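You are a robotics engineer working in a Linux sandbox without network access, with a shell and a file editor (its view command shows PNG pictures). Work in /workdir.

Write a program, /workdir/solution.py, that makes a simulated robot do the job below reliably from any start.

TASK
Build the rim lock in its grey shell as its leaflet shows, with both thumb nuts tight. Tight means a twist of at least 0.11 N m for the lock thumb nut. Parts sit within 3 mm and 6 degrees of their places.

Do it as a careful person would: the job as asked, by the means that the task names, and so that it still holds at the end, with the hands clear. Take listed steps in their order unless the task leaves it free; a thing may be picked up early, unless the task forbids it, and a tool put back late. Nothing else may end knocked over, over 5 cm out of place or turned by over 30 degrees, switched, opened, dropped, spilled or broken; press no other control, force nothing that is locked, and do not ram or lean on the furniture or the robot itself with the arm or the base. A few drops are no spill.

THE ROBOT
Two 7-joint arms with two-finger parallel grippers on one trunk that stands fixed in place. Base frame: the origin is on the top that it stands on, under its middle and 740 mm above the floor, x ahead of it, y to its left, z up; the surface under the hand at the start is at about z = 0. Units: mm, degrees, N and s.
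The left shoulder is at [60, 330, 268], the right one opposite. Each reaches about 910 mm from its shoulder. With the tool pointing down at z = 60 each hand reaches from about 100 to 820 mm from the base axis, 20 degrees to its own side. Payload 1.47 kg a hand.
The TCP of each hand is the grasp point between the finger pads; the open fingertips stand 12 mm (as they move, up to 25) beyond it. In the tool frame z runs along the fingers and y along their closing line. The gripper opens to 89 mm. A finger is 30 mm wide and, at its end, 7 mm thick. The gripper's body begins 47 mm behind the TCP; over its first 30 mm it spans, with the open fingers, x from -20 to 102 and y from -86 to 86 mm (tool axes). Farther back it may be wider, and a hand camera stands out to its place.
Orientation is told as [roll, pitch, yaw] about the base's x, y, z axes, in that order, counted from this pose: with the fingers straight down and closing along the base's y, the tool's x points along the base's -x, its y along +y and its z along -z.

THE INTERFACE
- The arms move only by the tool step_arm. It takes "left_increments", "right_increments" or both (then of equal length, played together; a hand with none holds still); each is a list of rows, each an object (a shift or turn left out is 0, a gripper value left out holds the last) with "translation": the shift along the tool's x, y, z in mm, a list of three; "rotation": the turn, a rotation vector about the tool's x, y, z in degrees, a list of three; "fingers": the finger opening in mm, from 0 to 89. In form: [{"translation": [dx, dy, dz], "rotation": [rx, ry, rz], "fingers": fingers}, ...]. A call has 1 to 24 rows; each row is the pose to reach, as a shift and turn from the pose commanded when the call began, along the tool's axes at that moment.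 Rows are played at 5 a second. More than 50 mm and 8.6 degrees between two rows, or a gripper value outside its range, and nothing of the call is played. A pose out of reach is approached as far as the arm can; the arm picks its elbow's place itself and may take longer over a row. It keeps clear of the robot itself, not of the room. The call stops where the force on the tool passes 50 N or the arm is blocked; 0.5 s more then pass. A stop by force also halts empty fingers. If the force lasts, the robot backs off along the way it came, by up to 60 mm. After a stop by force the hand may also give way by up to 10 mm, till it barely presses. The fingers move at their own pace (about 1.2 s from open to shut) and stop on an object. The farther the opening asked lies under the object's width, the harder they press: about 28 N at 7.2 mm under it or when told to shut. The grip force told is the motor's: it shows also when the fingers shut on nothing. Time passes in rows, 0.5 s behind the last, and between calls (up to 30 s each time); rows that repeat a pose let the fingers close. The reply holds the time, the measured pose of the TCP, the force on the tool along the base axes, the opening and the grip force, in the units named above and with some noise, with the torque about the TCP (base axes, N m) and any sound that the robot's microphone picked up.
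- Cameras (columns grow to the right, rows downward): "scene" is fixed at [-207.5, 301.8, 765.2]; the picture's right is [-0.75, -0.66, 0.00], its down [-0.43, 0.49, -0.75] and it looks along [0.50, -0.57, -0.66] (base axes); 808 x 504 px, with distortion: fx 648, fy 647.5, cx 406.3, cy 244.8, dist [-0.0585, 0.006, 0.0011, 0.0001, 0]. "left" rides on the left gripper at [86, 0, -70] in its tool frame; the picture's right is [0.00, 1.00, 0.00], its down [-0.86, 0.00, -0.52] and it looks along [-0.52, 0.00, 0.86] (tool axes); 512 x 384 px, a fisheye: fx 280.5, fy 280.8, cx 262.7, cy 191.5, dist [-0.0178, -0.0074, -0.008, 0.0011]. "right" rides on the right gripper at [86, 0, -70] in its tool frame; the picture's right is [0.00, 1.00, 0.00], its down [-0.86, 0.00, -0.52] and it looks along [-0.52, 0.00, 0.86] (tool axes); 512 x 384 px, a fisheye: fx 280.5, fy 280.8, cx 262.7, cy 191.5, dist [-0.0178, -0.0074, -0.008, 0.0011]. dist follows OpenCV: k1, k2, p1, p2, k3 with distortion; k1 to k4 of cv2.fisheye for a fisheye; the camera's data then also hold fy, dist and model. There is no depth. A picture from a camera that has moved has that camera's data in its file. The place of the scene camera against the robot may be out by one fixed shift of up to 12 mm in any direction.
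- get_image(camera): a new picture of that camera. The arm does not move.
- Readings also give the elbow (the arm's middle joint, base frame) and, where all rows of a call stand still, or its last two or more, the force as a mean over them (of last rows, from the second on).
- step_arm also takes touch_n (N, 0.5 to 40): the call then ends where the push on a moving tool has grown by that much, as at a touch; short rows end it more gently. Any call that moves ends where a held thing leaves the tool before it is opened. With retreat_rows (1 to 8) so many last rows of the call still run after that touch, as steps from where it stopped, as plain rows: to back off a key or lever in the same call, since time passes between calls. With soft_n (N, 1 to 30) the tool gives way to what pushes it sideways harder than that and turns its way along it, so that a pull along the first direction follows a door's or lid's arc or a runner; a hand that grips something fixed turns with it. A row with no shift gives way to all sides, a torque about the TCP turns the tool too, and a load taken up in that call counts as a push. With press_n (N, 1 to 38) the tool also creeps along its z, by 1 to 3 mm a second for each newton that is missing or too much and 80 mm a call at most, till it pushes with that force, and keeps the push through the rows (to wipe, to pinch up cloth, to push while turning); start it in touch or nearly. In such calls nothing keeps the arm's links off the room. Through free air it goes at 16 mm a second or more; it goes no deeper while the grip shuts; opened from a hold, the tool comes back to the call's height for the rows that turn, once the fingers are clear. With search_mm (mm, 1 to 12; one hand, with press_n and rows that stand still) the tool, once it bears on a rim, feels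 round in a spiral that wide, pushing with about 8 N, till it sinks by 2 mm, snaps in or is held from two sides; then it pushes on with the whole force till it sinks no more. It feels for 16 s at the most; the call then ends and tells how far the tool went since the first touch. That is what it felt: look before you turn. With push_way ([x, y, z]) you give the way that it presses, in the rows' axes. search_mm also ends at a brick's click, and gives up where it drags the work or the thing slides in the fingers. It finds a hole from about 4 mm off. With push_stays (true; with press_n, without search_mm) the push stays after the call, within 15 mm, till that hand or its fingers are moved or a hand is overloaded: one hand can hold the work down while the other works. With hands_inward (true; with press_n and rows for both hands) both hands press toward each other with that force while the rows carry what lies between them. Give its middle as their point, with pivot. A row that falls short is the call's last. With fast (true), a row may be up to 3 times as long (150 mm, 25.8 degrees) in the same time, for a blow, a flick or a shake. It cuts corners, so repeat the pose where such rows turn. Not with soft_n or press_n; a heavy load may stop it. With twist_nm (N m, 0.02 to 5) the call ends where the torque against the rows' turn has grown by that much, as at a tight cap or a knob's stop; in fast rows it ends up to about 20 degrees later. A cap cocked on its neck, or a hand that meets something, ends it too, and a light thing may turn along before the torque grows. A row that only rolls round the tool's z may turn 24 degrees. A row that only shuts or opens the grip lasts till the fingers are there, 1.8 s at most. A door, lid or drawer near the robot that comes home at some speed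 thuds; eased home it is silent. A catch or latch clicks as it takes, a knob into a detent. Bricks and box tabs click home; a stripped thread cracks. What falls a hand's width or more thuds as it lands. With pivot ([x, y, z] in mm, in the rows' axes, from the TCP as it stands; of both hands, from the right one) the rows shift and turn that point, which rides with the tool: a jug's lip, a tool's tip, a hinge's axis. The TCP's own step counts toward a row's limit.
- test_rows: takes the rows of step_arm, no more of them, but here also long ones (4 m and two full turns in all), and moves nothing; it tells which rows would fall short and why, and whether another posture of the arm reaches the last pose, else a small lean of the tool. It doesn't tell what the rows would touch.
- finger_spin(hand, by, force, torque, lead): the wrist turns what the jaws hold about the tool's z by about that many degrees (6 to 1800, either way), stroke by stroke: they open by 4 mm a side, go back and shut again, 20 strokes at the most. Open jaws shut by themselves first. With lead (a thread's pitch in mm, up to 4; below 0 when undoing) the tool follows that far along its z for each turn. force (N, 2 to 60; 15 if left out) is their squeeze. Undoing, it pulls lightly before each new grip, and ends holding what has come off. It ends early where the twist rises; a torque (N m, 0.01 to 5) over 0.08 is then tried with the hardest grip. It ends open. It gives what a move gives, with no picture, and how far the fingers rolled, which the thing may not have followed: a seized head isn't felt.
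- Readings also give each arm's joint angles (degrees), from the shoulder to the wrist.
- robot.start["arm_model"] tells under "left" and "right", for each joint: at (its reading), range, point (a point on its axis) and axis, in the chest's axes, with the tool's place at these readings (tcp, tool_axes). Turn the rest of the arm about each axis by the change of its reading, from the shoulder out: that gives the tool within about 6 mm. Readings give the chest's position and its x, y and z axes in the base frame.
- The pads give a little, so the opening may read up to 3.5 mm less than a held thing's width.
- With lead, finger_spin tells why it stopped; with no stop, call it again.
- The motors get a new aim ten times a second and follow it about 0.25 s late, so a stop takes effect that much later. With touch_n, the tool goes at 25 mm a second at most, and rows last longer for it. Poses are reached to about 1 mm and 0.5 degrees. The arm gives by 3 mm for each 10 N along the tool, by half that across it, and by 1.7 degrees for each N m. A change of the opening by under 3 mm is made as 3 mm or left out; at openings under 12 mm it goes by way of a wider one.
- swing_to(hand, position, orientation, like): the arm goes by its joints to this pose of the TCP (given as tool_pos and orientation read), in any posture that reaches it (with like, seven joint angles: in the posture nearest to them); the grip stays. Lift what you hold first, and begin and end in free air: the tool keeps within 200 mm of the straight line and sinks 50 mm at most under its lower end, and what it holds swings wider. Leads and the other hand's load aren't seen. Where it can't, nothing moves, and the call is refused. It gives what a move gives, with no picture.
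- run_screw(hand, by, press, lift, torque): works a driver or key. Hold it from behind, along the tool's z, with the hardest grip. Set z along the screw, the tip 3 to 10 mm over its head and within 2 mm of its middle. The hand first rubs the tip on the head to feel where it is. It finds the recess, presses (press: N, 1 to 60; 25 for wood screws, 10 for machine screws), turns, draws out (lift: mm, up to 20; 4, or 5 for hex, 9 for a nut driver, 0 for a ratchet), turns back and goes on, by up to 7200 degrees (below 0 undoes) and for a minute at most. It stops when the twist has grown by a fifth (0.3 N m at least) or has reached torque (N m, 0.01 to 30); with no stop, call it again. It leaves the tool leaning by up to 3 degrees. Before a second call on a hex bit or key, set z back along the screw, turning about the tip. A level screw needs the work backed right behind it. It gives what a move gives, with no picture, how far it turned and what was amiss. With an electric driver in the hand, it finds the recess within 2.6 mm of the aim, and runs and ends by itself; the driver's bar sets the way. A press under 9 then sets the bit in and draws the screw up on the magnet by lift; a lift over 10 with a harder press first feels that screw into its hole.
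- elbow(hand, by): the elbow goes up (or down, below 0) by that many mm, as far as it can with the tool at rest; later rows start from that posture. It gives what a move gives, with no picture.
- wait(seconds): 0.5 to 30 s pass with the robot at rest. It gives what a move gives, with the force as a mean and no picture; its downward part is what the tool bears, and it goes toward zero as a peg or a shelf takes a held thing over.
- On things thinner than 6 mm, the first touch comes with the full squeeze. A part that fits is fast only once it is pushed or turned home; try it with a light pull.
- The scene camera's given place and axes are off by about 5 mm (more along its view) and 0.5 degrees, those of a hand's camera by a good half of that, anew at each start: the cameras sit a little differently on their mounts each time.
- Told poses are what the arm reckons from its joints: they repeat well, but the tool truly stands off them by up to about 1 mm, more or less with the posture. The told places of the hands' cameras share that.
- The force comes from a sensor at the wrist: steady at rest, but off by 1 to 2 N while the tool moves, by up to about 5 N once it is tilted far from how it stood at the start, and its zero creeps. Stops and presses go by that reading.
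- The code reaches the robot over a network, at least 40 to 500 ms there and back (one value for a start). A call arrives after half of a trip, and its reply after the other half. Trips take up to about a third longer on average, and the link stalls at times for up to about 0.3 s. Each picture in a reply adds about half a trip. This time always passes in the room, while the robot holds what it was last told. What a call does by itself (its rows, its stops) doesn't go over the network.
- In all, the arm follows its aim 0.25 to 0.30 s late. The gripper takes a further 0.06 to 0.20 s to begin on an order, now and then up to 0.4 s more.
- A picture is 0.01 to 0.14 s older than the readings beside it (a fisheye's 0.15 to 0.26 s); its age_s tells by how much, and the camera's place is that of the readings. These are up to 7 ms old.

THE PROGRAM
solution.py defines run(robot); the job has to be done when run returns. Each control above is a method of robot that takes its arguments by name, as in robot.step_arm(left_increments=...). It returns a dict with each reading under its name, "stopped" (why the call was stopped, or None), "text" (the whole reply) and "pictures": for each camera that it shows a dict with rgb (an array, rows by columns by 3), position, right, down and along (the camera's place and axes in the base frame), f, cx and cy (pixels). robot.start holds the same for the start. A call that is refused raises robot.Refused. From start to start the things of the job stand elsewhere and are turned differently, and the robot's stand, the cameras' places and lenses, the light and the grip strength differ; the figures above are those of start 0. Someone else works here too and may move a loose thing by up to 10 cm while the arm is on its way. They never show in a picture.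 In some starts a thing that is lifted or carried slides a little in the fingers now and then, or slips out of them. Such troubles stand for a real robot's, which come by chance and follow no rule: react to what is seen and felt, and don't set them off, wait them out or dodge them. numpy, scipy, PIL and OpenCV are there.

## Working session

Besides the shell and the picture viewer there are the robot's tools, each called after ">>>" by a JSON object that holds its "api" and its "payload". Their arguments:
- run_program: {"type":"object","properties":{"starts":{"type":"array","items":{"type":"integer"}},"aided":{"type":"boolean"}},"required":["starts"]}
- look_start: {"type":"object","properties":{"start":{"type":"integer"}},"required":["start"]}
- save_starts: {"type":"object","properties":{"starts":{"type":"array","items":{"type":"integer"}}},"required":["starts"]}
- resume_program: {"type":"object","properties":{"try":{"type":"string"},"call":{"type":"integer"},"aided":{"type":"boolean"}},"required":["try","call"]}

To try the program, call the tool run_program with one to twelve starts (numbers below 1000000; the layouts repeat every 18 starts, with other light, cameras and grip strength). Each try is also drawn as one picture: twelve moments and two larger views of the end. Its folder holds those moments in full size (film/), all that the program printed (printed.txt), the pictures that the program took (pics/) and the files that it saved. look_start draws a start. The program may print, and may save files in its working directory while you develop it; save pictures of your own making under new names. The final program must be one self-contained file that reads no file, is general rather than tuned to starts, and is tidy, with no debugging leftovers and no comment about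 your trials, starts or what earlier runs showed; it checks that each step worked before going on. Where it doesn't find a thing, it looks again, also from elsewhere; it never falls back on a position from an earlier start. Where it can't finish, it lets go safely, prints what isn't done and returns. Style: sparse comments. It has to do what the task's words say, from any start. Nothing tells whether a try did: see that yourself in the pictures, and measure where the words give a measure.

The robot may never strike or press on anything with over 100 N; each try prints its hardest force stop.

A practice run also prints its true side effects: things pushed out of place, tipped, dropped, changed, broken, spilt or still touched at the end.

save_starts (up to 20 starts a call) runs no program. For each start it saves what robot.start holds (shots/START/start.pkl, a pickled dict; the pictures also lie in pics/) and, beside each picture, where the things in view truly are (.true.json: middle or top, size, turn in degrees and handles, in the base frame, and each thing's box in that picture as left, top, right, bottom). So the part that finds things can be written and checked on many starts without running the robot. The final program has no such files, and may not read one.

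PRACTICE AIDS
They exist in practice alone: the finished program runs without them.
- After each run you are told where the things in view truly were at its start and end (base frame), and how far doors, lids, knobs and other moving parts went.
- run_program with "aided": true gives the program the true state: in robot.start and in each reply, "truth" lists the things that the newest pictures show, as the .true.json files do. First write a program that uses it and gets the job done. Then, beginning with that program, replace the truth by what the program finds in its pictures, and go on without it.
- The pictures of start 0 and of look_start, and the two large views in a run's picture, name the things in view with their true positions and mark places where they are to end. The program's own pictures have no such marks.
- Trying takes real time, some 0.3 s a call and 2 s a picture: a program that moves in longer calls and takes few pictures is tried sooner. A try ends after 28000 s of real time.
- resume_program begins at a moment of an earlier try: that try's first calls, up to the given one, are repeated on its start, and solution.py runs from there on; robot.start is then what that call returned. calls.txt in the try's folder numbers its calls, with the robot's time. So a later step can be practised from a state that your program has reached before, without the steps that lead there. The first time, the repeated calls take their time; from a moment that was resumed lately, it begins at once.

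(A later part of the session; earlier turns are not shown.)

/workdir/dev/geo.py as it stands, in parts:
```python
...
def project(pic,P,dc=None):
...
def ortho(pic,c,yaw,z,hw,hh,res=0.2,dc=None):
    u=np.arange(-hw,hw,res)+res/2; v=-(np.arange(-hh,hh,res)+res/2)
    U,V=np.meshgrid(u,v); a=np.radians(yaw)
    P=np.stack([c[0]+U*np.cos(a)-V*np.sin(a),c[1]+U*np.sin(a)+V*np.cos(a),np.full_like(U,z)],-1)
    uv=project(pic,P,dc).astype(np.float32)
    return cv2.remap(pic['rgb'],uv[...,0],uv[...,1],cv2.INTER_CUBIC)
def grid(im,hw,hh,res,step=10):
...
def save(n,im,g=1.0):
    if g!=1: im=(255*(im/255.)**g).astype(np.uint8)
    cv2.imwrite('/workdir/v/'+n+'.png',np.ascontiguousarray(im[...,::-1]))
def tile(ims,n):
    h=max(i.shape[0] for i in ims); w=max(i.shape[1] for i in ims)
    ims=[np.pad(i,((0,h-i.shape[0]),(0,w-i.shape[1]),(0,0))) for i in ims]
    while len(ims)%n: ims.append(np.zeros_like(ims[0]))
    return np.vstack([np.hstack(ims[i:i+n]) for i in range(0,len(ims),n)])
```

```bash
cd /workdir/dev; cat > o1.py <<'EOF'
from geo import *
L=pickle.load(open('/workdir/runs/004_start0/log.pkl','rb'))
S=[l for l in L if l['tag']=='shell']; dc=np.load('dc0.npy')
out=[]
for z in (19,25,41,53):
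    ims=np.array([ortho(s['pic'],(350,-250),-90,z,90,62,0.18,dc) for s in S[0::2]])
    m=np.median(ims,0).astype(np.uint8)
    m=np.clip(m*2.0,0,255).astype(np.uint8)
    out.append(grid(m,90,62,0.18))
save('a',tile(out,2))
EOF
python3 o1.py
```

```text
(no output)
```

View /workdir/v/a.png

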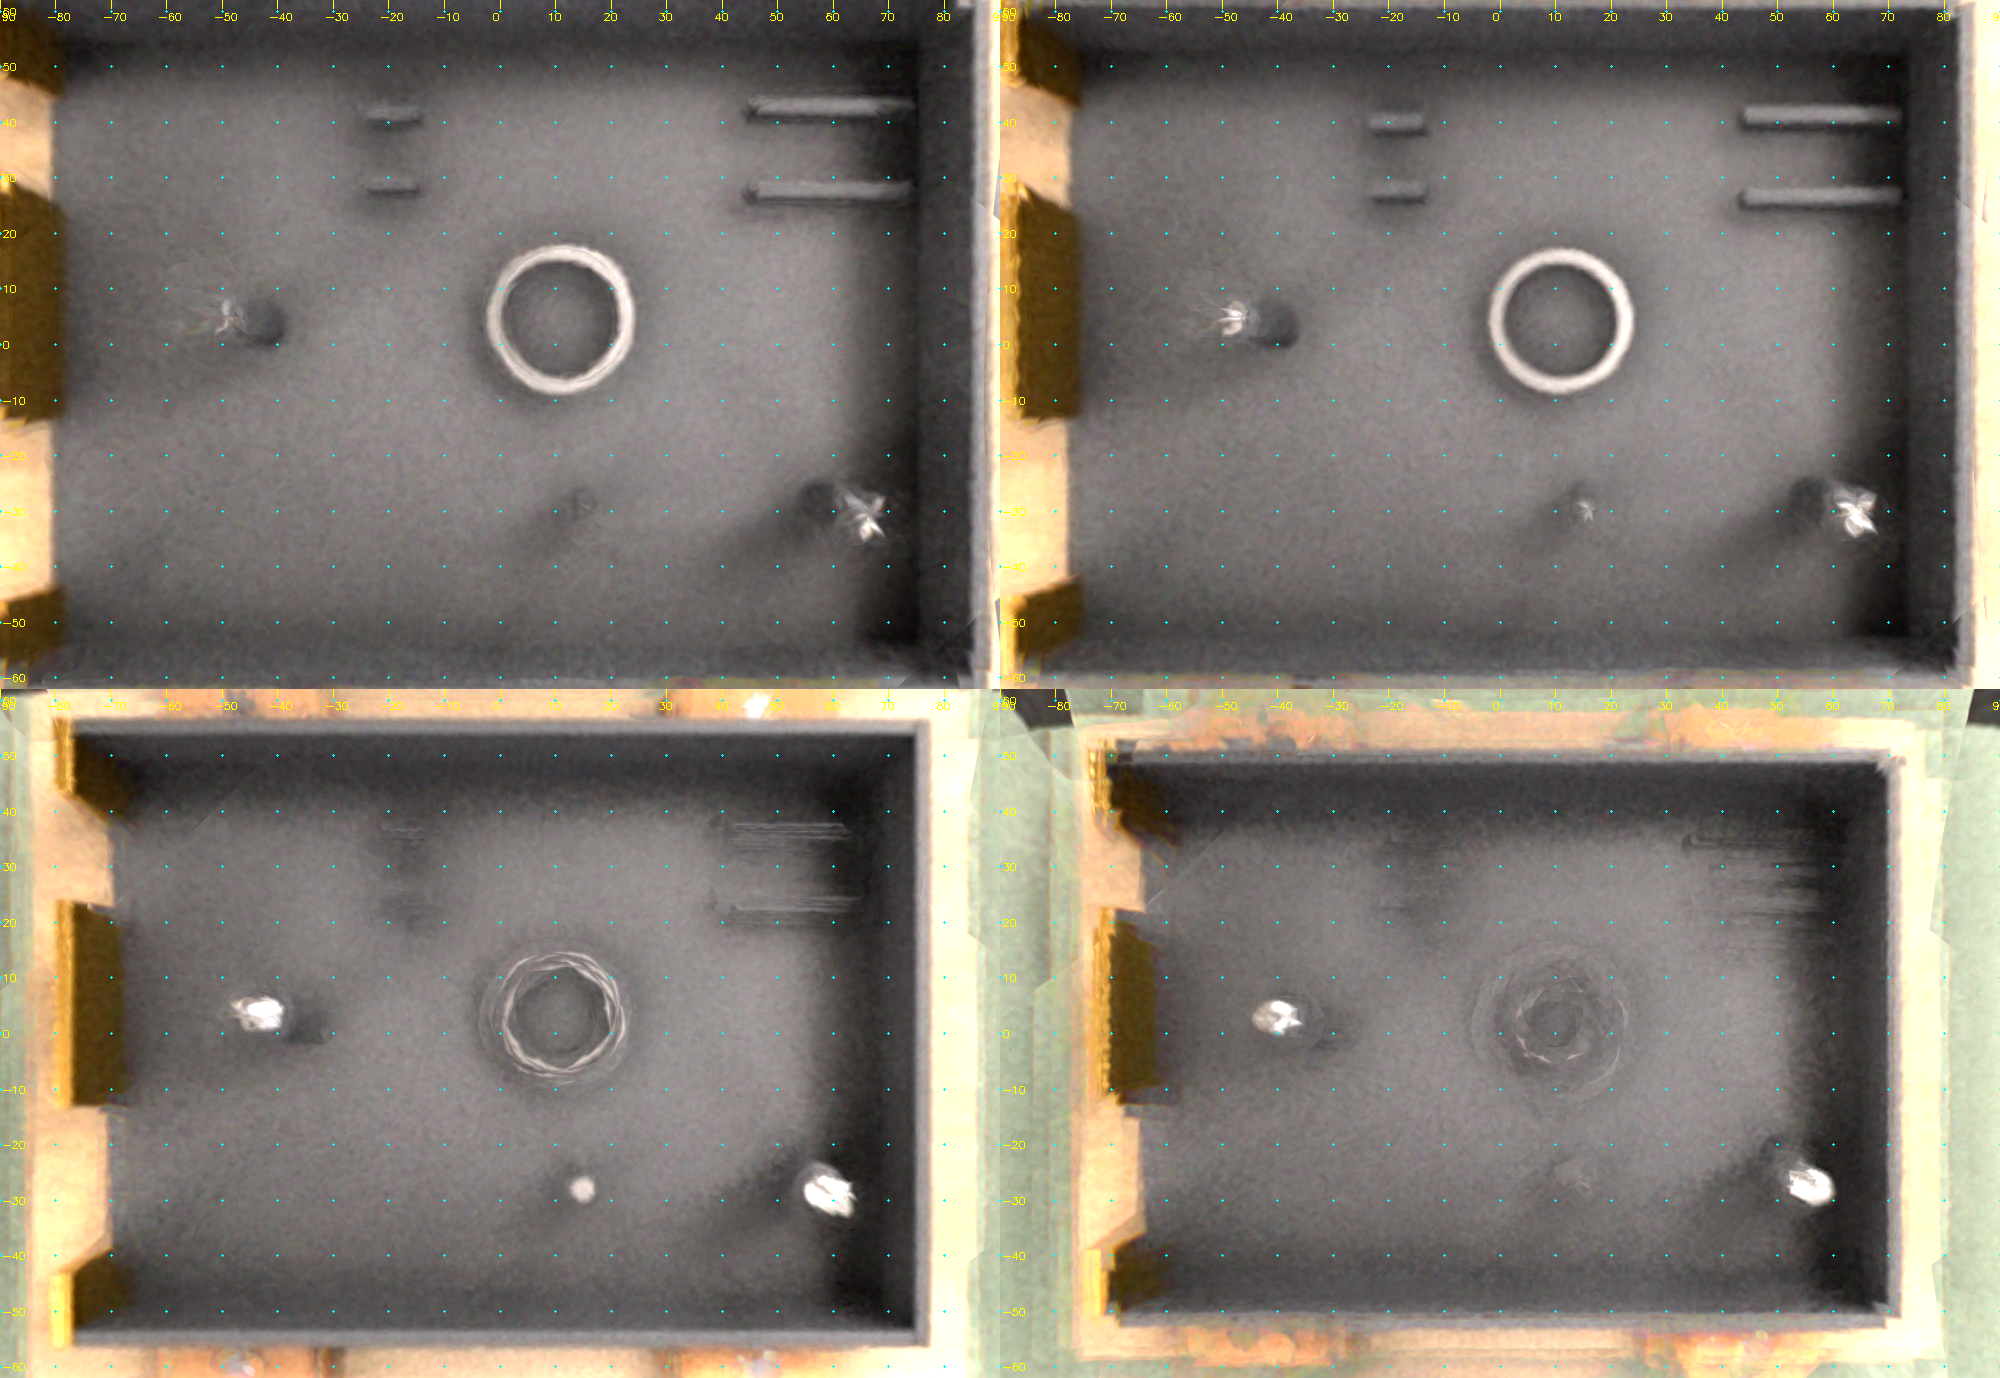

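```bash
cd /workdir/dev; cat > o2.py <<'EOF'
from geo import *
L=pickle.load(open('/workdir/runs/004_start0/log.pkl','rb'))
dc=np.load('dc0.npy')
out=[]
def crop(s,c,h=70,z=3):
    u,v=project(s['pic'],np.array(c,float),dc).astype(int)
    im=np.pad(s['pic']['rgb'],((200,200),(200,200),(0,0)))[v+200-h:v+200+h,u+200-h:u+200+h]
    return cv2.resize(im,None,fx=z,fy=z,interpolation=cv2.INTER_CUBIC)
for tag,name,h in [('dead','dead bolt',130),('latch','latch bolt',140),('lever','black lock lever',130),('foll','lock follower',45),('spring','latch spring',45)]:
    for s in [l for l in L if l['tag']==tag]:
        t=[t for t in s['truth'] if t['name']==name]
        if not t: out.append(np.zeros((10,10,3),np.uint8)); continue
        t=t[0]; print(tag,t['centre'],t['yaw'])
        out.append(crop(s,t['centre'],h,200/h))
    while len(out)%5: out.append(np.zeros((10,10,3),np.uint8))
save('a',tile(out,5),0.75)
EOF
python3 o2.py
```

```text
dead [449.0, -5.0, 9.0] 108.0
dead [452.0, -14.0, 9.0] 116.0
dead [452.0, -14.0, 9.0] 116.0
dead [452.0, -14.0, 9.0] 116.0
dead [452.0, -14.0, 9.0] 116.0
latch [383.0, 102.0, 9.0] -177.0
latch [383.0, 102.0, 9.0] -177.0
latch [383.0, 102.0, 9.0] -177.0
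latch [383.0, 102.0, 9.0] -177.0
latch [383.0, 102.0, 9.0] -177.0
lever [267.0, -28.0, 18.0] -93.0
lever [267.0, -28.0, 18.0] -93.0
lever [267.0, -28.0, 18.0] -93.0
lever [267.0, -28.0, 18.0] -93.0
lever [267.0, -28.0, 18.0] -93.0
foll [146.0, -34.0, 10.0] 1.0
foll [146.0, -34.0, 10.0] 1.0
foll [146.0, -34.0, 10.0] 1.0
foll [146.0, -34.0, 10.0] 1.0
spring [240.0, -199.0, 5.0] -176.0
spring [240.0, -199.0, 5.0] -176.0
spring [240.0, -199.0, 5.0] -176.0
spring [240.0, -199.0, 5.0] -176.0
spring [240.0, -199.0, 5.0] -176.0
```

View /workdir/v/a.png

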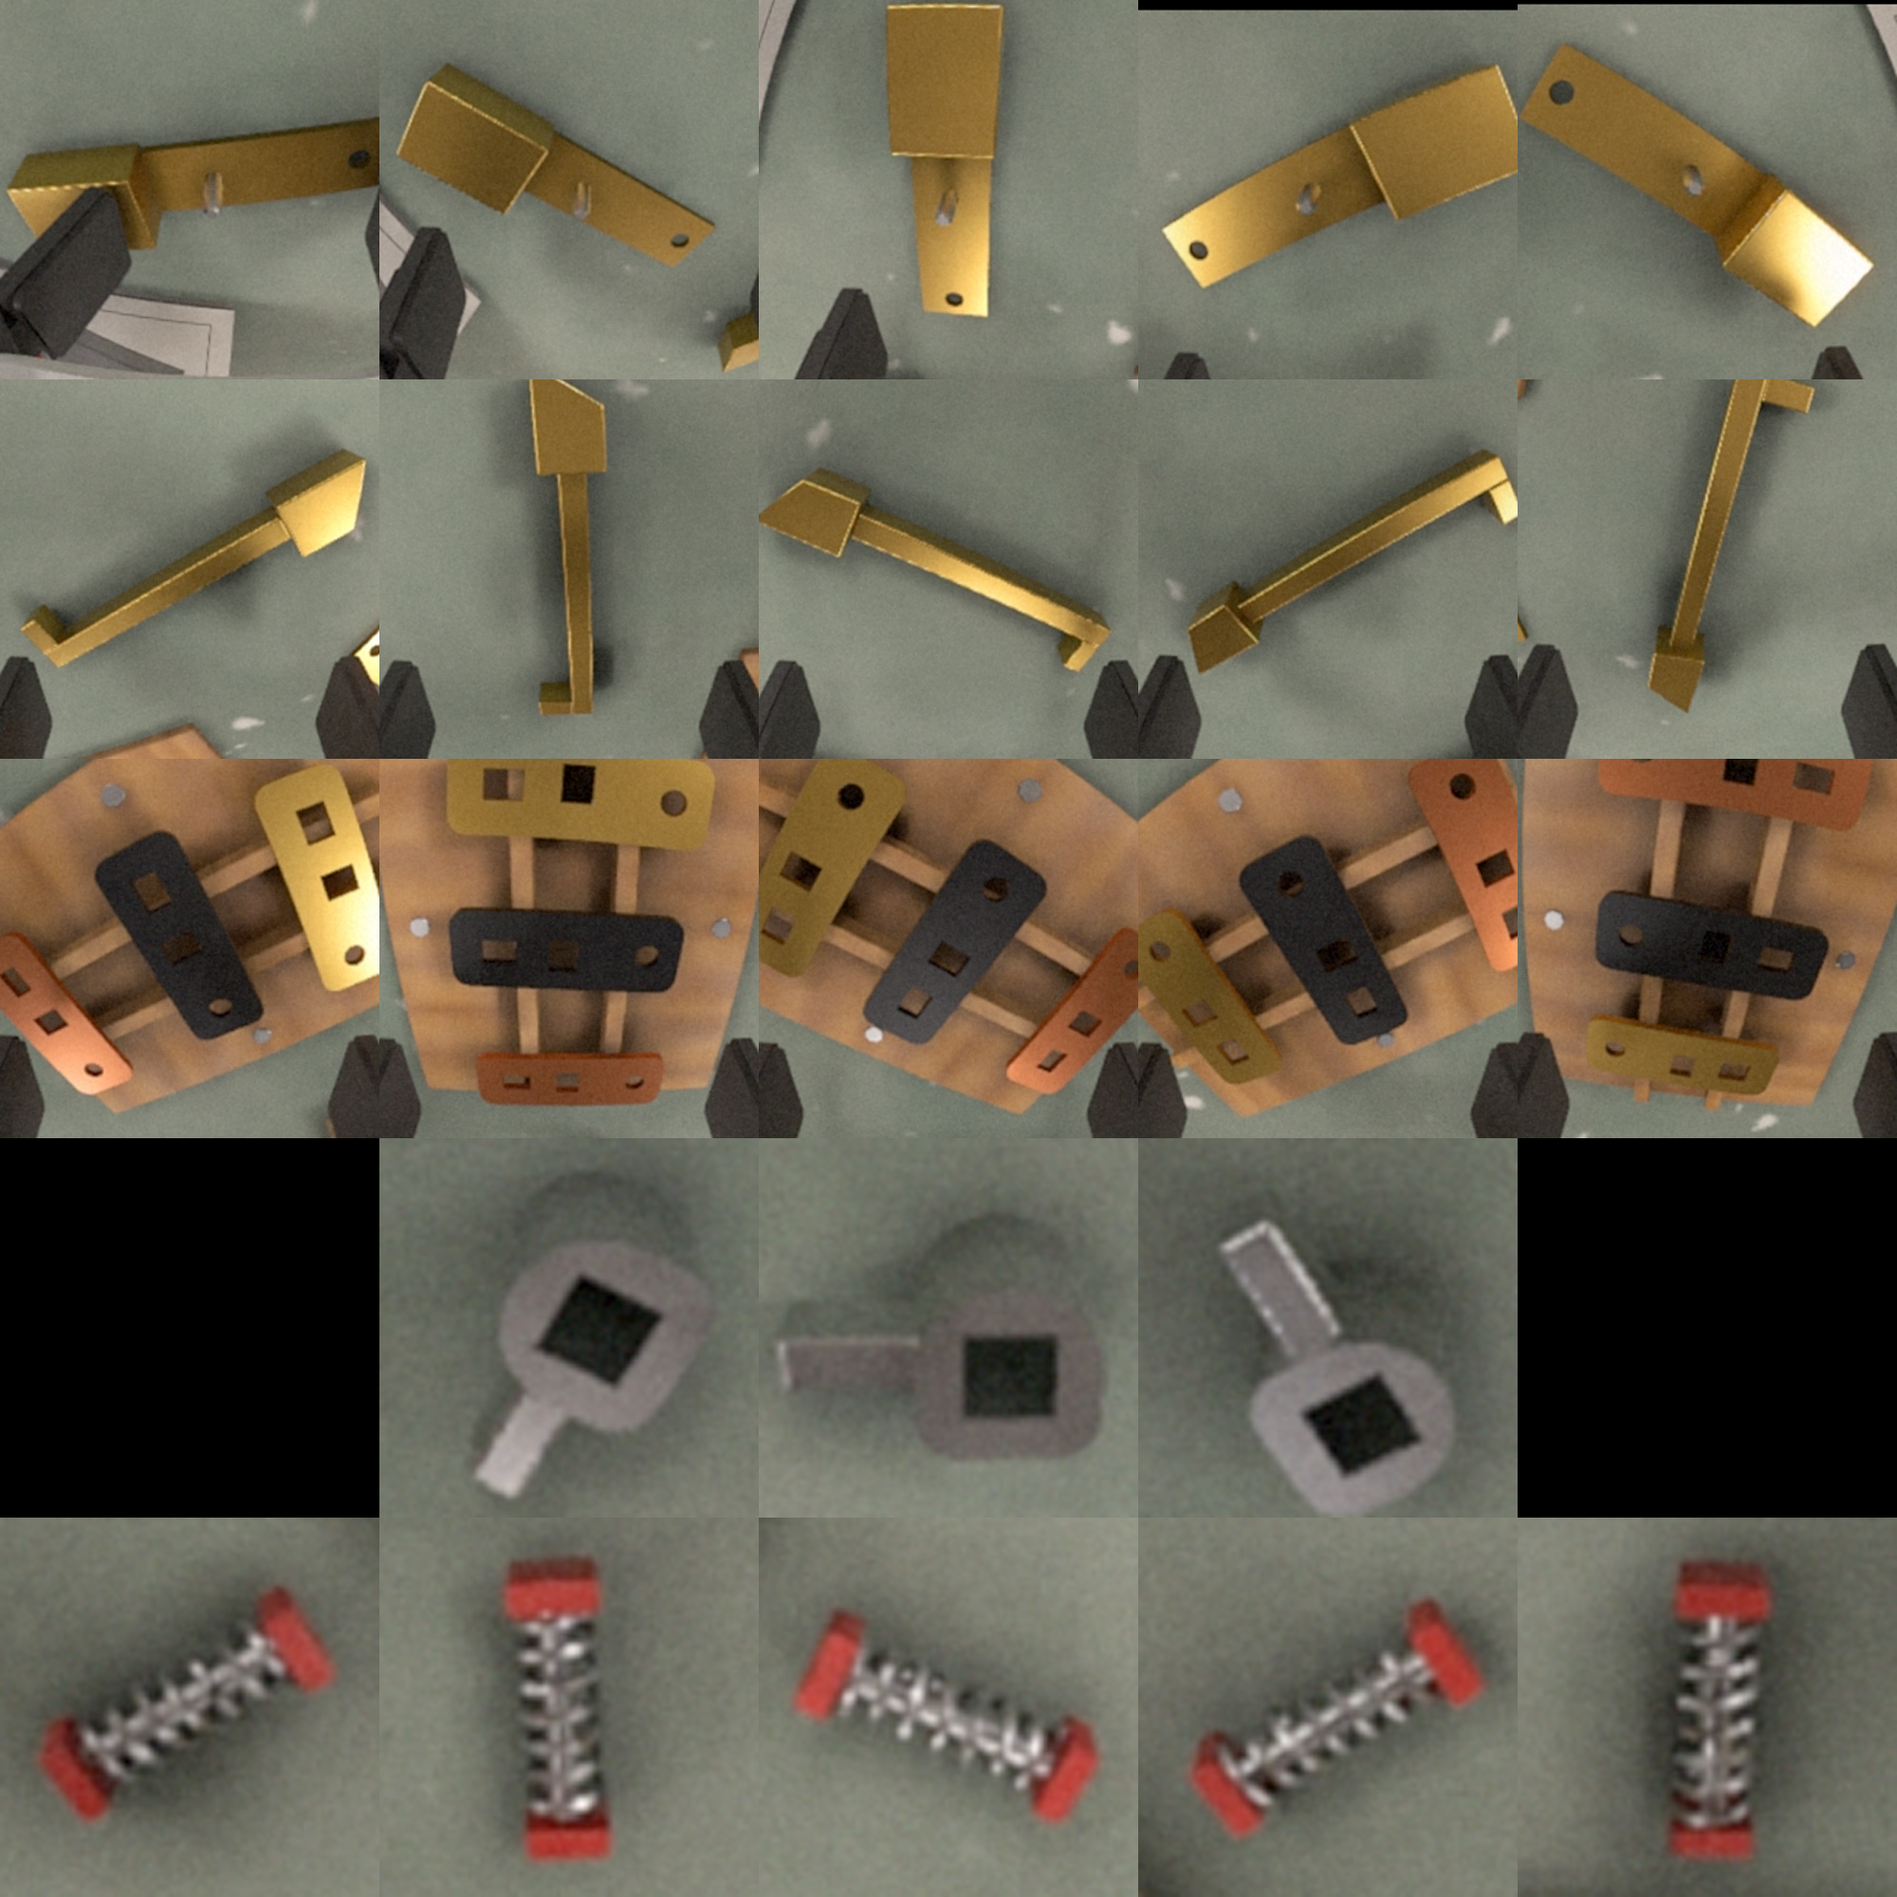

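```bash
cd /workdir/dev; cat > o3.py <<'EOF'
from geo import *
L=pickle.load(open('/workdir/runs/004_start0/log.pkl','rb'))
dc=np.load('dc0.npy')
def med(tag,sl,c,yaw,z,hw,hh,res=0.14,step=10):
    S=[l for l in L if l['tag']==tag][sl]
    m=np.mean([ortho(s['pic'],c,yaw,z,hw,hh,res,dc) for s in S],0).astype(np.uint8)
    m=(255*(m/255)**0.7).astype(np.uint8)
    return grid(m,hw,hh,res,step)
a=tile([med('dead',slice(1,5),(452,-14),116,z,68,18) for z in (3,17)]+[med('latch',slice(0,5),(383,102),-177,z,68,18) for z in (13,17)],2)
b=tile([med('lever',slice(0,5),c,y,19,45,18) for c,y in (((311,-31),-94),((267,-28),-93),((215,-30),-90))],3)
c=tile([med('foll',slice(1,4),(146,-34),1,z,18,18,0.1,5) for z in (0,14,17,20)]+[med('spring',slice(0,5),(240,-199),-176,10,22,18,0.1,5)],5)
S=[l for l in L if l['tag']=='cover']
d=tile([s['pic']['rgb'] for s in S[:4]],4)
w=max(i.shape[1] for i in (a,b,c,d))
save('a',np.vstack([np.pad(i,((0,0),(0,w-i.shape[1]),(0,0))) for i in (a,b,c,d)]))
EOF
python3 o3.py
```

```text
(no output)
```

View /workdir/v/a.png

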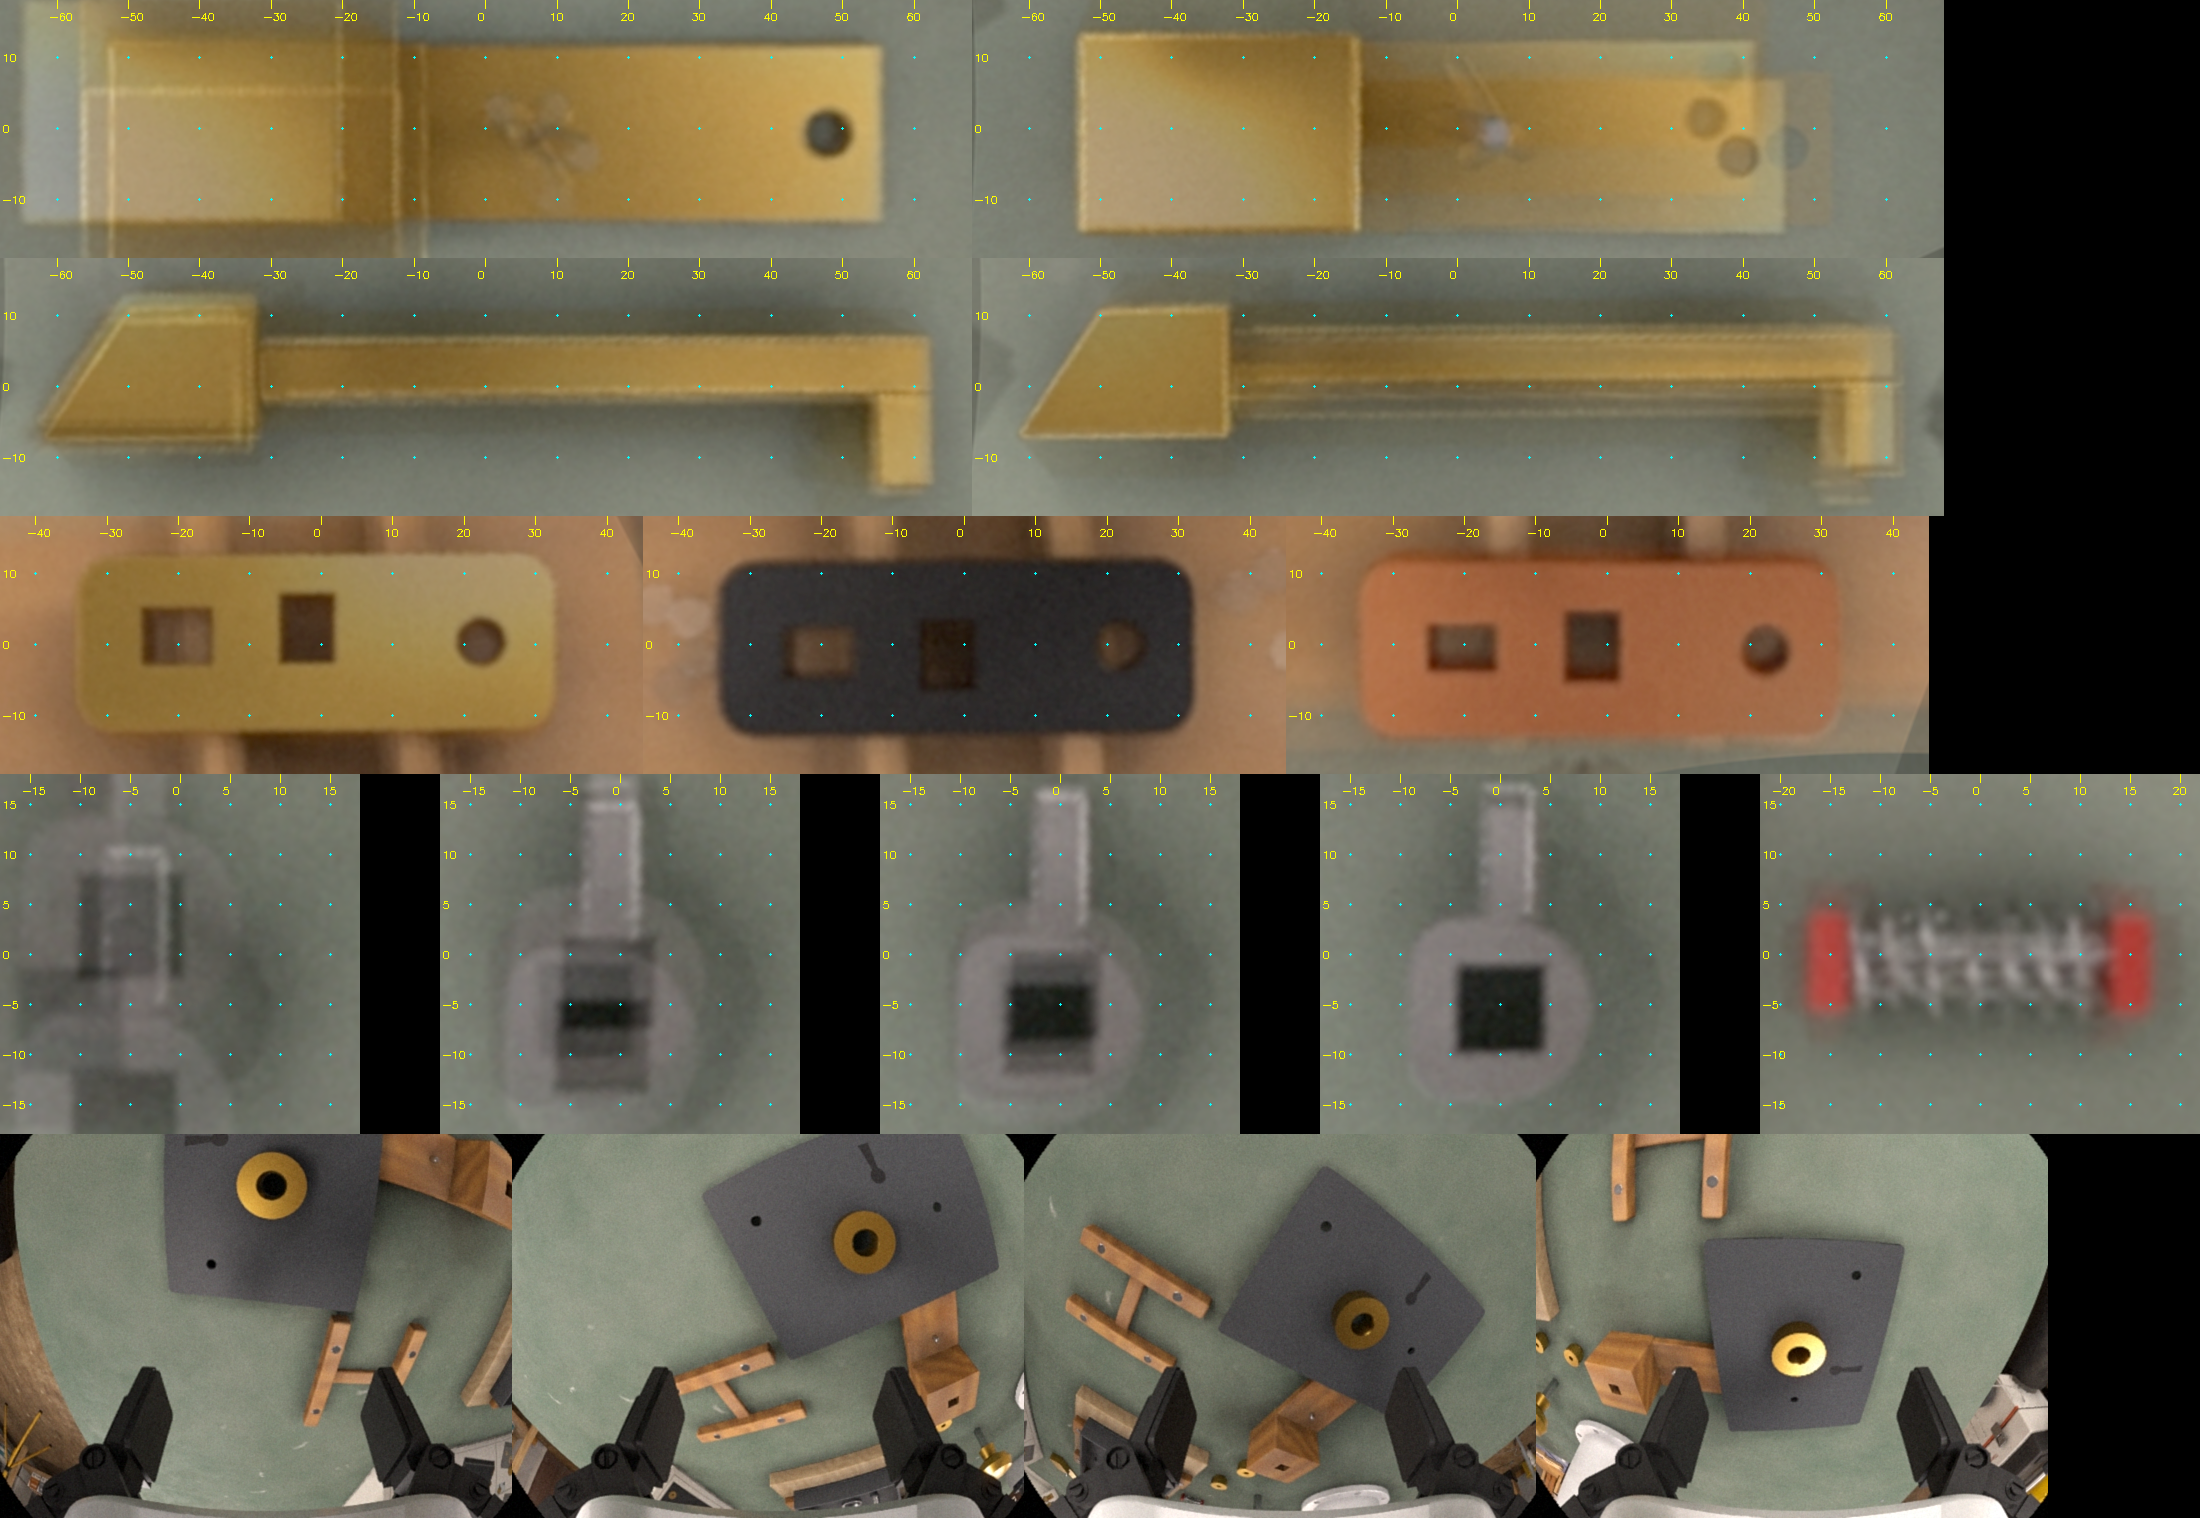

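```bash
cd /workdir
cat > dev/m1.py <<'EOF'
import numpy as np, pickle, time
from scipy.spatial.transform import Rotation as Rot
DOWN=np.diag([-1.,1.,-1.])
def rv(v): return Rot.from_rotvec(v,degrees=True).as_matrix()
def rz(a): return rv([0,0,a])
def wrap(a): return (a+180)%360-180
def heading(a): return np.array([np.cos(np.radians(a)),np.sin(np.radians(a)),0.])
def tool(yaw,pitch=0,roll=0): return Rot.from_euler('xyz',[roll,pitch,yaw],degrees=True).as_matrix()@DOWN
def split(R):
    z=-R[:,2]; ax=np.cross([0,0,1.],z); s=np.linalg.norm(ax)
    lean=ax/max(s,1e-9)*np.degrees(np.arctan2(s,z[2]))
    F=rv(-lean)@R@DOWN
    return np.degrees(np.arctan2(F[1,0],F[0,0])),lean
LOG=[]
class Arm:
    last=None
    def __init__(s,robot,h):
        s.r=robot; s.h=h; Arm.last=robot.start; s.base=np.array([60,330. if h=='left' else -330.,0])
    @property
    def p(s): return np.array(Arm.last[s.h+'_tool_pos'],float)
    @property
    def R(s):
        r,p,y=Arm.last[s.h+'_orientation']; return tool(y,p,r)
    @property
    def q(s): return Arm.last[s.h+'_joint angles']
    @property
    def w(s): return Arm.last[s.h+'_gripper_width']
    def rows(s,poses,p0,R0,fingers=None):
        out=[]
        for p,R in poses:
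            row={'translation':(R0.T@(p-p0)).tolist(),'rotation':Rot.from_matrix(R0.T@R).as_rotvec(degrees=True).tolist()}
            if fingers is not None: row['fingers']=fingers
            out.append(row)
        return out
    def play(s,poses,fingers=None,**kw):
        p0,R0=s.p,s.R
        while poses:
            part,poses=poses[:20],poses[20:]
            Arm.last=s.r.step_arm(**{s.h+'_increments':s.rows(part,p0,R0,fingers)},**kw)
            if Arm.last['stopped']:
                print('STOP',Arm.last['stopped']); break
            p0,R0=part[-1]
        return Arm.last
    def polar(s,p,R):
        d=p-s.base; az=np.degrees(np.arctan2(d[1],d[0])); yaw,lean=split(R)
        return np.r_[az,np.hypot(d[0],d[1]),p[2],wrap(yaw-az-180),(rz(-az)@lean)[:2]]
    def unpolar(s,c):
        p=s.base+heading(c[0])*c[1]+[0,0,c[2]]
        return p,rv(rz(c[0])@np.r_[c[4:6],0])@tool(c[3]+c[0]+180)
    def arc(s,p,R,step=40):
        a=s.polar(s.p,s.R); b=s.polar(np.array(p,float),R)
        j7=-s.q[6] if s.h=='right' else s.q[6]
        a[3]=j7+wrap(a[3]-j7)
        n=int(np.ceil(max(np.hypot(np.radians(b[0]-a[0])*max(a[1],b[1]),np.linalg.norm(b[1:3]-a[1:3]))/step,(abs(b[0]-a[0]+b[3]-a[3])+np.linalg.norm(b[4:]-a[4:]))/7.5,1)))
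        return [s.unpolar(a+(b-a)*k/n) for k in range(1,n+1)]
    def go(s,p,R=None,fingers=None,hold=2,**kw):
        R=s.R if R is None else R
        P=s.arc(p,R); return s.play(P+P[-1:]*hold,fingers,**kw)
    def line(s,p,R=None,fingers=None,step=30,hold=1,**kw):
        p=np.array(p,float); R=s.R if R is None else R; p0,R0=s.p,s.R
        v=Rot.from_matrix(R0.T@R).as_rotvec(degrees=True)
        n=int(np.ceil(max(np.linalg.norm(p-p0)/step,np.linalg.norm(v)/7.5,1)))
        P=[(p0+(p-p0)*k/n,R0@rv(v*k/n)) for k in range(1,n+1)]
        return s.play(P+P[-1:]*hold,fingers,**kw)
    def grip(s,w,n=2): return s.play([(s.p,s.R)]*n,w)
    def snap(s,tag):
        r=s.r.get_image(camera=s.h); pic=r['pictures'][s.h]
        LOG.append(dict(tag=tag,hand=s.h,pic=pic,p=s.p,R=s.R,w=s.w,q=s.q,truth=r.get('truth'),read={k:v for k,v in Arm.last.items() if k not in('truth','pictures')}))
    def test(s,poses):
        r=s.r.test_rows(**{s.h+'_increments':s.rows(poses,s.p,s.R)}); return r['text']
EOF
cat dev/m1.py > solution.py; cat >> solution.py <<'EOF'
def run(robot):
    A=Arm(robot,'right'); L=Arm(robot,'left')
    L.go([380,330,330],tool(120)); print('L',L.p,L.q)
    A.go([380,-400,330],tool(120)); print(A.p,A.q)
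    A.go([380,-330,200],tool(180)); print(A.p,A.q,split(A.R))
    for k in range(3):
        Arm.last=robot.wait(seconds=0.5); print(A.p,A.q,split(A.R))
    for rel in (0,90,135):
      for tilt in (0,15,30,45):
        for r in (200,170,145,125,105,90):
            P=[A.unpolar(np.array([0,rr,z,rel,0,tilt])) for rr,z in ((320,200),(r+40,120),(r,27))]
            t=A.test(P)
            print(rel,tilt,r,t[-130:].replace('\n',' ') if 'short' in t else 'ok')
    A.go([60,-700,330],tool(90)); print(A.p,A.q)
    for x,y in [(105,-408),(112,-446),(145,-413),(164,-350),(178,-286),(114,-233),(123,-188),(350,-250),(350,-350),(159,-390)]:
        d=np.array([x,y,0])-L.base; az=np.degrees(np.arctan2(d[1],d[0]))
        for rel in (0,90,-90):
            R=tool(az+180+rel)
            t=L.test([(np.array([400,0,200.]),R),(np.array([x+30,y,120.]),R),(np.array([x,y,27.]),R)])
            print('L',x,y,rel,t[-130:].replace('\n',' ') if 'short' in t else 'ok')
EOF
```

```text
(no output)
```

>>> {"api": "run_program", "payload": {"starts": [0]}}

```text
start 0: the program ran to its end; ended at 27 s after 109 calls; force stops 0; side effects: none; picture: runs/005_start0/film.png
truly, at the start (base frame, mm): dead bolt middle [433.0, -25.0, 9.0], turned 108.0 degrees; brass lock lever middle [311.0, -31.0, 18.0], turned -94.0 degrees; black lock lever middle [267.0, -28.0, 18.0], turned -93.0 degrees; copper lock lever middle [215.0, -30.0, 18.0], turned -90.0 degrees; latch bolt middle [383.0, 102.0, 9.0], turned -177.0 degrees; lock follower middle [146.0, -34.0, 10.0], turned 1.0 degrees; latch spring middle [240.0, -199.0, 5.0], turned -176.0 degrees; lock cover middle [264.0, -562.0, 15.0], turned 2.0 degrees; door knob middle [178.0, -286.0, 38.0], turned -8.0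 degrees; lock thumb nut middle [235.0, -358.0, 7.0], turned -152.0 degrees; lock thumb nut middle [242.0, -303.0, 7.0], turned -34.0 degrees; rim lock leaflet middle [616.0, -192.0, 133.0], turned -90.0 degrees; brass cover plate middle [390.0, 315.0, 20.0], turned -90.0 degrees
truly, at the end (base frame, mm): dead bolt middle [433.0, -25.0, 9.0], turned 108.0 degrees; brass lock lever middle [311.0, -31.0, 18.0], turned -94.0 degrees; black lock lever middle [267.0, -28.0, 18.0], turned -93.0 degrees; copper lock lever middle [215.0, -30.0, 18.0], turned -90.0 degrees; latch bolt middle [383.0, 102.0, 9.0], turned -177.0 degrees; lock follower middle [146.0, -34.0, 10.0], turned 1.0 degrees; latch spring middle [240.0, -199.0, 5.0], turned -176.0 degrees; lock cover middle [264.0, -562.0, 15.0], turned 2.0 degrees; door knob middle [178.0, -286.0, 38.0], turned -8.0 degrees; lock thumb nut middle [235.0, -358.0, 7.0], turned -152.0 degrees; lock thumb nut middle [242.0, -303.0, 7.0], turned -34.0 degrees; brass cover plate middle [390.0, 315.0, 20.0], turned -90.0 degrees; blue dimmer knob middle [225.0, 338.0, 17.0], turned -90.0 degrees; yellow dimmer knob middle [225.0, 286.0, 17.0], turned -90.0 degrees; black dimmer knob middle [225.0, 390.0, 17.0], turned -90.0 degrees; switch panel leaflet middle [619.0, 530.0, 133.0], turned -90.0 degrees
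 clear posture reaches the last pose from here; it does with the tool turned by [-24.0, 18.0, 0.0] degrees about the base axes)
L 164 -350 -90 , 3 (row 2: the arm would meet the other arm; short by 148.0 mm and 0.0 degrees; no clear posture reaches the last pose from here)
L 178 -286 0 2, 3 (row 2: the arm would meet the other arm; short by 44.0 mm and 0.0 degrees; no clear posture reaches the last pose from here)
L 178 -286 90 ; no clear posture reaches the last pose from here; it does with the tool turned by [-12.0, 8.0, 0.0] degrees about the base axes)
L 178 -286 -90  no clear posture reaches the last pose from here; it does with the tool turned by [-25.0, 17.0, 0.0] degrees about the base axes)
L 114 -233 0  no clear posture reaches the last pose from here; it does with the tool turned by [-23.0, 19.0, 0.0] degrees about the base axes)
L 114 -233 90 2, 3 (row 2: the arm would meet the other arm; short by 54.0 mm and 0.0 degrees; no clear posture reaches the last pose from here)
L 114 -233 -90 2, 3 (row 2: the arm would meet the other arm; short by 54.0 mm and 0.0 degrees; no clear posture reaches the last pose from here)
L 123 -188 0  no clear posture reaches the last pose from here; it does with the tool turned by [-15.0, -2.0, 0.0] degrees about the base axes)
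L 123 -188 90  no clear posture reaches the last pose from here; it does with the tool turned by [-9.0, -12.0, 0.0] degrees about the base axes)
L 123 -188 -90  no clear posture reaches the last pose from here; it does with the tool turned by [-15.0, -2.0, 0.0] degrees about the base axes)
L 350 -250 0 ok
L 350 -250 90 ok
L 350 -250 -90 ok
L 350 -350 0  no clear posture reaches the last pose from here; it does with the tool turned by [-14.0, -6.0, 0.0] degrees about the base axes)
L 350 -350 90 no clear posture reaches the last pose from here; it does with the tool turned by [-11.0, -28.0, 0.0] degrees about the base axes)
L 350 -350 -90 no clear posture reaches the last pose from here; it does with the tool turned by [-28.0, -12.0, 0.0] degrees about the base axes)
L 159 -390 0 2, 3 (row 2: the arm would meet the other arm; short by 65.0 mm and 0.0 degrees; no clear posture reaches the last pose from here)
L 159 -390 90  no clear posture reaches the last pose from here; it does with the tool turned by [-24.0, 18.0, 0.0] degrees about the base axes)
L 159 -390 -90 , 3 (row 2: the arm would meet the other arm; short by 185.0 mm and 0.0 degrees; no clear posture reaches the last pose from here)
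```

```bash
cd /workdir; cat runs/005*/printed.txt | sed -e "s/the arm would meet the robot's body/BODY/; s/no clear posture reaches the last pose from here/NONE/; s/another posture of the arm reaches the last pose/OTHER/; s/.*would fall short: //2" | cut -c1-150 | head -110
```

```text
L [380.5 330.1 329.6] [-6.8, -31.1, 5.1, 128.8, 2.5, 82.2, -62.9]
[ 380.1 -400.3  329.7] [-33.1, -30.9, 15.5, 127.6, 8.1, 82.4, 39.3]
[ 379.6 -329.5  200.4] [-14.9, -28.7, 13.9, 147.8, 7.4, 60.7, -6.3] (np.float64(179.9005236005035), array([-0.19947701,  0.30034739,  0.        ]))
[ 379.6 -329.6  200.5] [-14.9, -28.7, 13.9, 147.8, 7.4, 60.7, -6.3] (np.float64(179.9005236005035), array([-0.19947701,  0.30034739,  0.        ]))
[ 379.6 -329.6  200.5] [-14.9, -28.7, 13.9, 147.8, 7.4, 60.7, -6.3] (np.float64(179.9005236005035), array([-0.19947701,  0.30034739,  0.        ]))
[ 379.6 -329.6  200.5] [-14.9, -28.7, 13.9, 147.8, 7.4, 60.7, -6.3] (np.float64(179.9005236005035), array([-0.19947701,  0.30034739,  0.        ]))
0 0 200 ok
0 0 170 w 3: joint 4 at its end (1 is at the shoulder); short by 9.0 mm and 0.0 degrees; OTHER)
0 0 145  joint 2, 4 at its end (1 is at the shoulder); short by 43.0 mm and 0.0 degrees; OTHER)
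0 0 125  NONE; it does with the tool turned by [-11.0, 11.0, 0.0] degrees about the base axes)
0 0 105 s; NONE; it does with the tool turned by [0.0, 15.0, 0.0] degrees about the base axes)
0 0 90 s; NONE; it does with the tool turned by [0.0, 30.0, 0.0] degrees about the base axes)
0 15 200 ok
0 15 170 ok
0 15 145 ok
0 15 125 ok
0 15 105 3 (row 3: BODY; short by 11.0 mm and 0.0 degrees; OTHER)
0 15 90  NONE; it does with the tool turned by [-10.0, 11.0, 3.0] degrees about the base axes)
0 30 200 ok
0 30 170 ok
0 30 145 ok
0 30 125 ok
0 30 105 ok
0 30 90 ok
0 45 200 ok
0 45 170 ok
0 45 145 ok
0 45 125 ok
0 45 105 ok
0 45 90 ok
90 0 200 ok
90 0 170 w 3: joint 4 at its end (1 is at the shoulder); short by 9.0 mm and 0.0 degrees; OTHER)
90 0 145 s; NONE; it does with the tool turned by [0.0, 15.0, 0.0] degrees about the base axes)
90 0 125 3 (row 3: BODY; short by 83.0 mm and 0.0 degrees; NONE)
90 0 105 3 (row 2: BODY; short by 12.0 mm and 0.0 degrees; NONE)
90 0 90 3 (row 2: BODY; short by 28.0 mm and 0.0 degrees; NONE)
90 15 200 ok
90 15 170 ok
90 15 145 ok
90 15 125 3 (row 3: BODY; short by 42.0 mm and 0.0 degrees; NONE)
90 15 105 3 (row 3: BODY; short by 77.0 mm and 0.0 degrees; NONE)
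90 15 90  3 (row 2: BODY; short by 5.0 mm and 0.0 degrees; NONE)
90 30 200 ok
90 30 170 ok
90 30 145 ok
90 30 125 s; NONE; it does with the tool turned by [0.0, 30.0, 0.0] degrees about the base axes)
90 30 105 3 (row 3: BODY; short by 59.0 mm and 0.0 degrees; NONE)
90 30 90 3 (row 3: BODY; short by 91.0 mm and 0.0 degrees; NONE)
90 45 200 ok
90 45 170 ok
90 45 145 ok
90 45 125 s; NONE; it does with the tool turned by [0.0, 15.0, 0.0] degrees about the base axes)
90 45 105 3 (row 3: BODY; short by 46.0 mm and 0.0 degrees; NONE)
90 45 90 3 (row 3: BODY; short by 70.0 mm and 0.0 degrees; NONE)
135 0 200 ok
135 0 170 w 3: joint 4 at its end (1 is at the shoulder); short by 9.0 mm and 0.0 degrees; OTHER)
135 0 145  joint 2, 4 at its end (1 is at the shoulder); short by 43.0 mm and 0.0 degrees; OTHER)
135 0 125  NONE; it does with the tool turned by [-11.0, 11.0, 0.0] degrees about the base axes)
135 0 105  joint 2, 4 at its end (1 is at the shoulder); short by 84.0 mm and 0.0 degrees; NONE)
135 0 90  joint 2, 4 at its end (1 is at the shoulder); short by 97.0 mm and 0.0 degrees; NONE)
135 15 200 ok
135 15 170 ok
135 15 145 ok
135 15 125 ok
135 15 105 3 (row 3: BODY; short by 55.0 mm and 0.0 degrees; NONE)
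135 15 90 3 (row 3: BODY; short by 75.0 mm and 0.0 degrees; NONE)
135 30 200 ok
135 30 170 ok
135 30 145 ok
135 30 125 ok
135 30 105 3 (row 3: BODY; short by 51.0 mm and 0.0 degrees; NONE)
135 30 90 3 (row 3: BODY; short by 63.0 mm and 0.0 degrees; NONE)
135 45 200 ok
135 45 170 ok
135 45 145 ok
135 45 125 ok
135 45 105 NONE; it does with the tool turned by [-15.0, 21.0, 15.0] degrees about the base axes)
135 45 90 3 (row 3: BODY; short by 52.0 mm and 0.0 degrees; NONE)
[  59.7 -701.2  327.3] [-59.8, -23.4, -24.6, 121.2, -9.4, 80.4, 8.9]
L 105 -408 0 , 3 (row 2: the arm would meet the other arm; short by 194.0 mm and 0.0 degrees; NONE)
L 105 -408 90 , 3 (row 2: the arm would meet the other arm; short by 190.0 mm and 0.0 degrees; NONE)
L 105 -408 -90 , 3 (row 2: the arm would meet the other arm; short by 225.0 mm and 0.0 degrees; NONE)
L 112 -446 0 , 3 (row 2: the arm would meet the other arm; short by 221.0 mm and 0.0 degrees; NONE)
L 112 -446 90 , 3 (row 2: the arm would meet the other arm; short by 198.0 mm and 0.0 degrees; NONE)
L 112 -446 -90 , 3 (row 2: the arm would meet the other arm; short by 256.0 mm and 0.0 degrees; NONE)
L 145 -413 0 , 3 (row 2: the arm would meet the other arm; short by 149.0 mm and 0.0 degrees; NONE)
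L 145 -413 90 , 3 (row 2: the arm would meet the other arm; short by 142.0 mm and 0.0 degrees; NONE)
L 145 -413 -90 , 3 (row 2: the arm would meet the other arm; short by 212.0 mm and 0.0 degrees; NONE)
L 164 -350 0 2, 3 (row 2: the arm would meet the other arm; short by 83.0 mm and 0.0 degrees; NONE)
L 164 -350 90  NONE; it does with the tool turned by [-24.0, 18.0, 0.0] degrees about the base axes)
L 164 -350 -90 , 3 (row 2: the arm would meet the other arm; short by 148.0 mm and 0.0 degrees; NONE)
L 178 -286 0 2, 3 (row 2: the arm would meet the other arm; short by 44.0 mm and 0.0 degrees; NONE)
L 178 -286 90 ; NONE; it does with the tool turned by [-12.0, 8.0, 0.0] degrees about the base axes)
L 178 -286 -90  NONE; it does with the tool turned by [-25.0, 17.0, 0.0] degrees about the base axes)
L 114 -233 0  NONE; it does with the tool turned by [-23.0, 19.0, 0.0] degrees about the base axes)
L 114 -233 90 2, 3 (row 2: the arm would meet the other arm; short by 54.0 mm and 0.0 degrees; NONE)
L 114 -233 -90 2, 3 (row 2: the arm would meet the other arm; short by 54.0 mm and 0.0 degrees; NONE)
L 123 -188 0  NONE; it does with the tool turned by [-15.0, -2.0, 0.0] degrees about the base axes)
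L 123 -188 90  NONE; it does with the tool turned by [-9.0, -12.0, 0.0] degrees about the base axes)
L 123 -188 -90  NONE; it does with the tool turned by [-15.0, -2.0, 0.0] degrees about the base axes)
L 350 -250 0 ok
L 350 -250 90 ok
L 350 -250 -90 ok
L 350 -350 0  NONE; it does with the tool turned by [-14.0, -6.0, 0.0] degrees about the base axes)
L 350 -350 90 NONE; it does with the tool turned by [-11.0, -28.0, 0.0] degrees about the base axes)
L 350 -350 -90 NONE; it does with the tool turned by [-28.0, -12.0, 0.0] degrees about the base axes)
L 159 -390 0 2, 3 (row 2: the arm would meet the other arm; short by 65.0 mm and 0.0 degrees; NONE)
L 159 -390 90  NONE; it does with the tool turned by [-24.0, 18.0, 0.0] degrees about the base axes)
L 159 -390 -90 , 3 (row 2: the arm would meet the other arm; short by 185.0 mm and 0.0 degrees; NONE)
```

>>> {"api": "save_starts", "payload": {"starts": [18,19,26,36,23,900005]}}

```text
shots/18: start.pkl, pics/000_scene.true.json, pics/000_right.true.json, pics/000_left.true.json
shots/19: start.pkl, pics/000_scene.true.json, pics/000_right.true.json, pics/000_left.true.json
shots/26: start.pkl, pics/000_scene.true.json, pics/000_right.true.json, pics/000_left.true.json
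shots/36: start.pkl, pics/000_scene.true.json, pics/000_right.true.json, pics/000_left.true.json
shots/23: start.pkl, pics/000_scene.true.json, pics/000_right.true.json, pics/000_left.true.json
shots/900005: start.pkl, pics/000_scene.true.json, pics/000_right.true.json, pics/000_left.true.json
```

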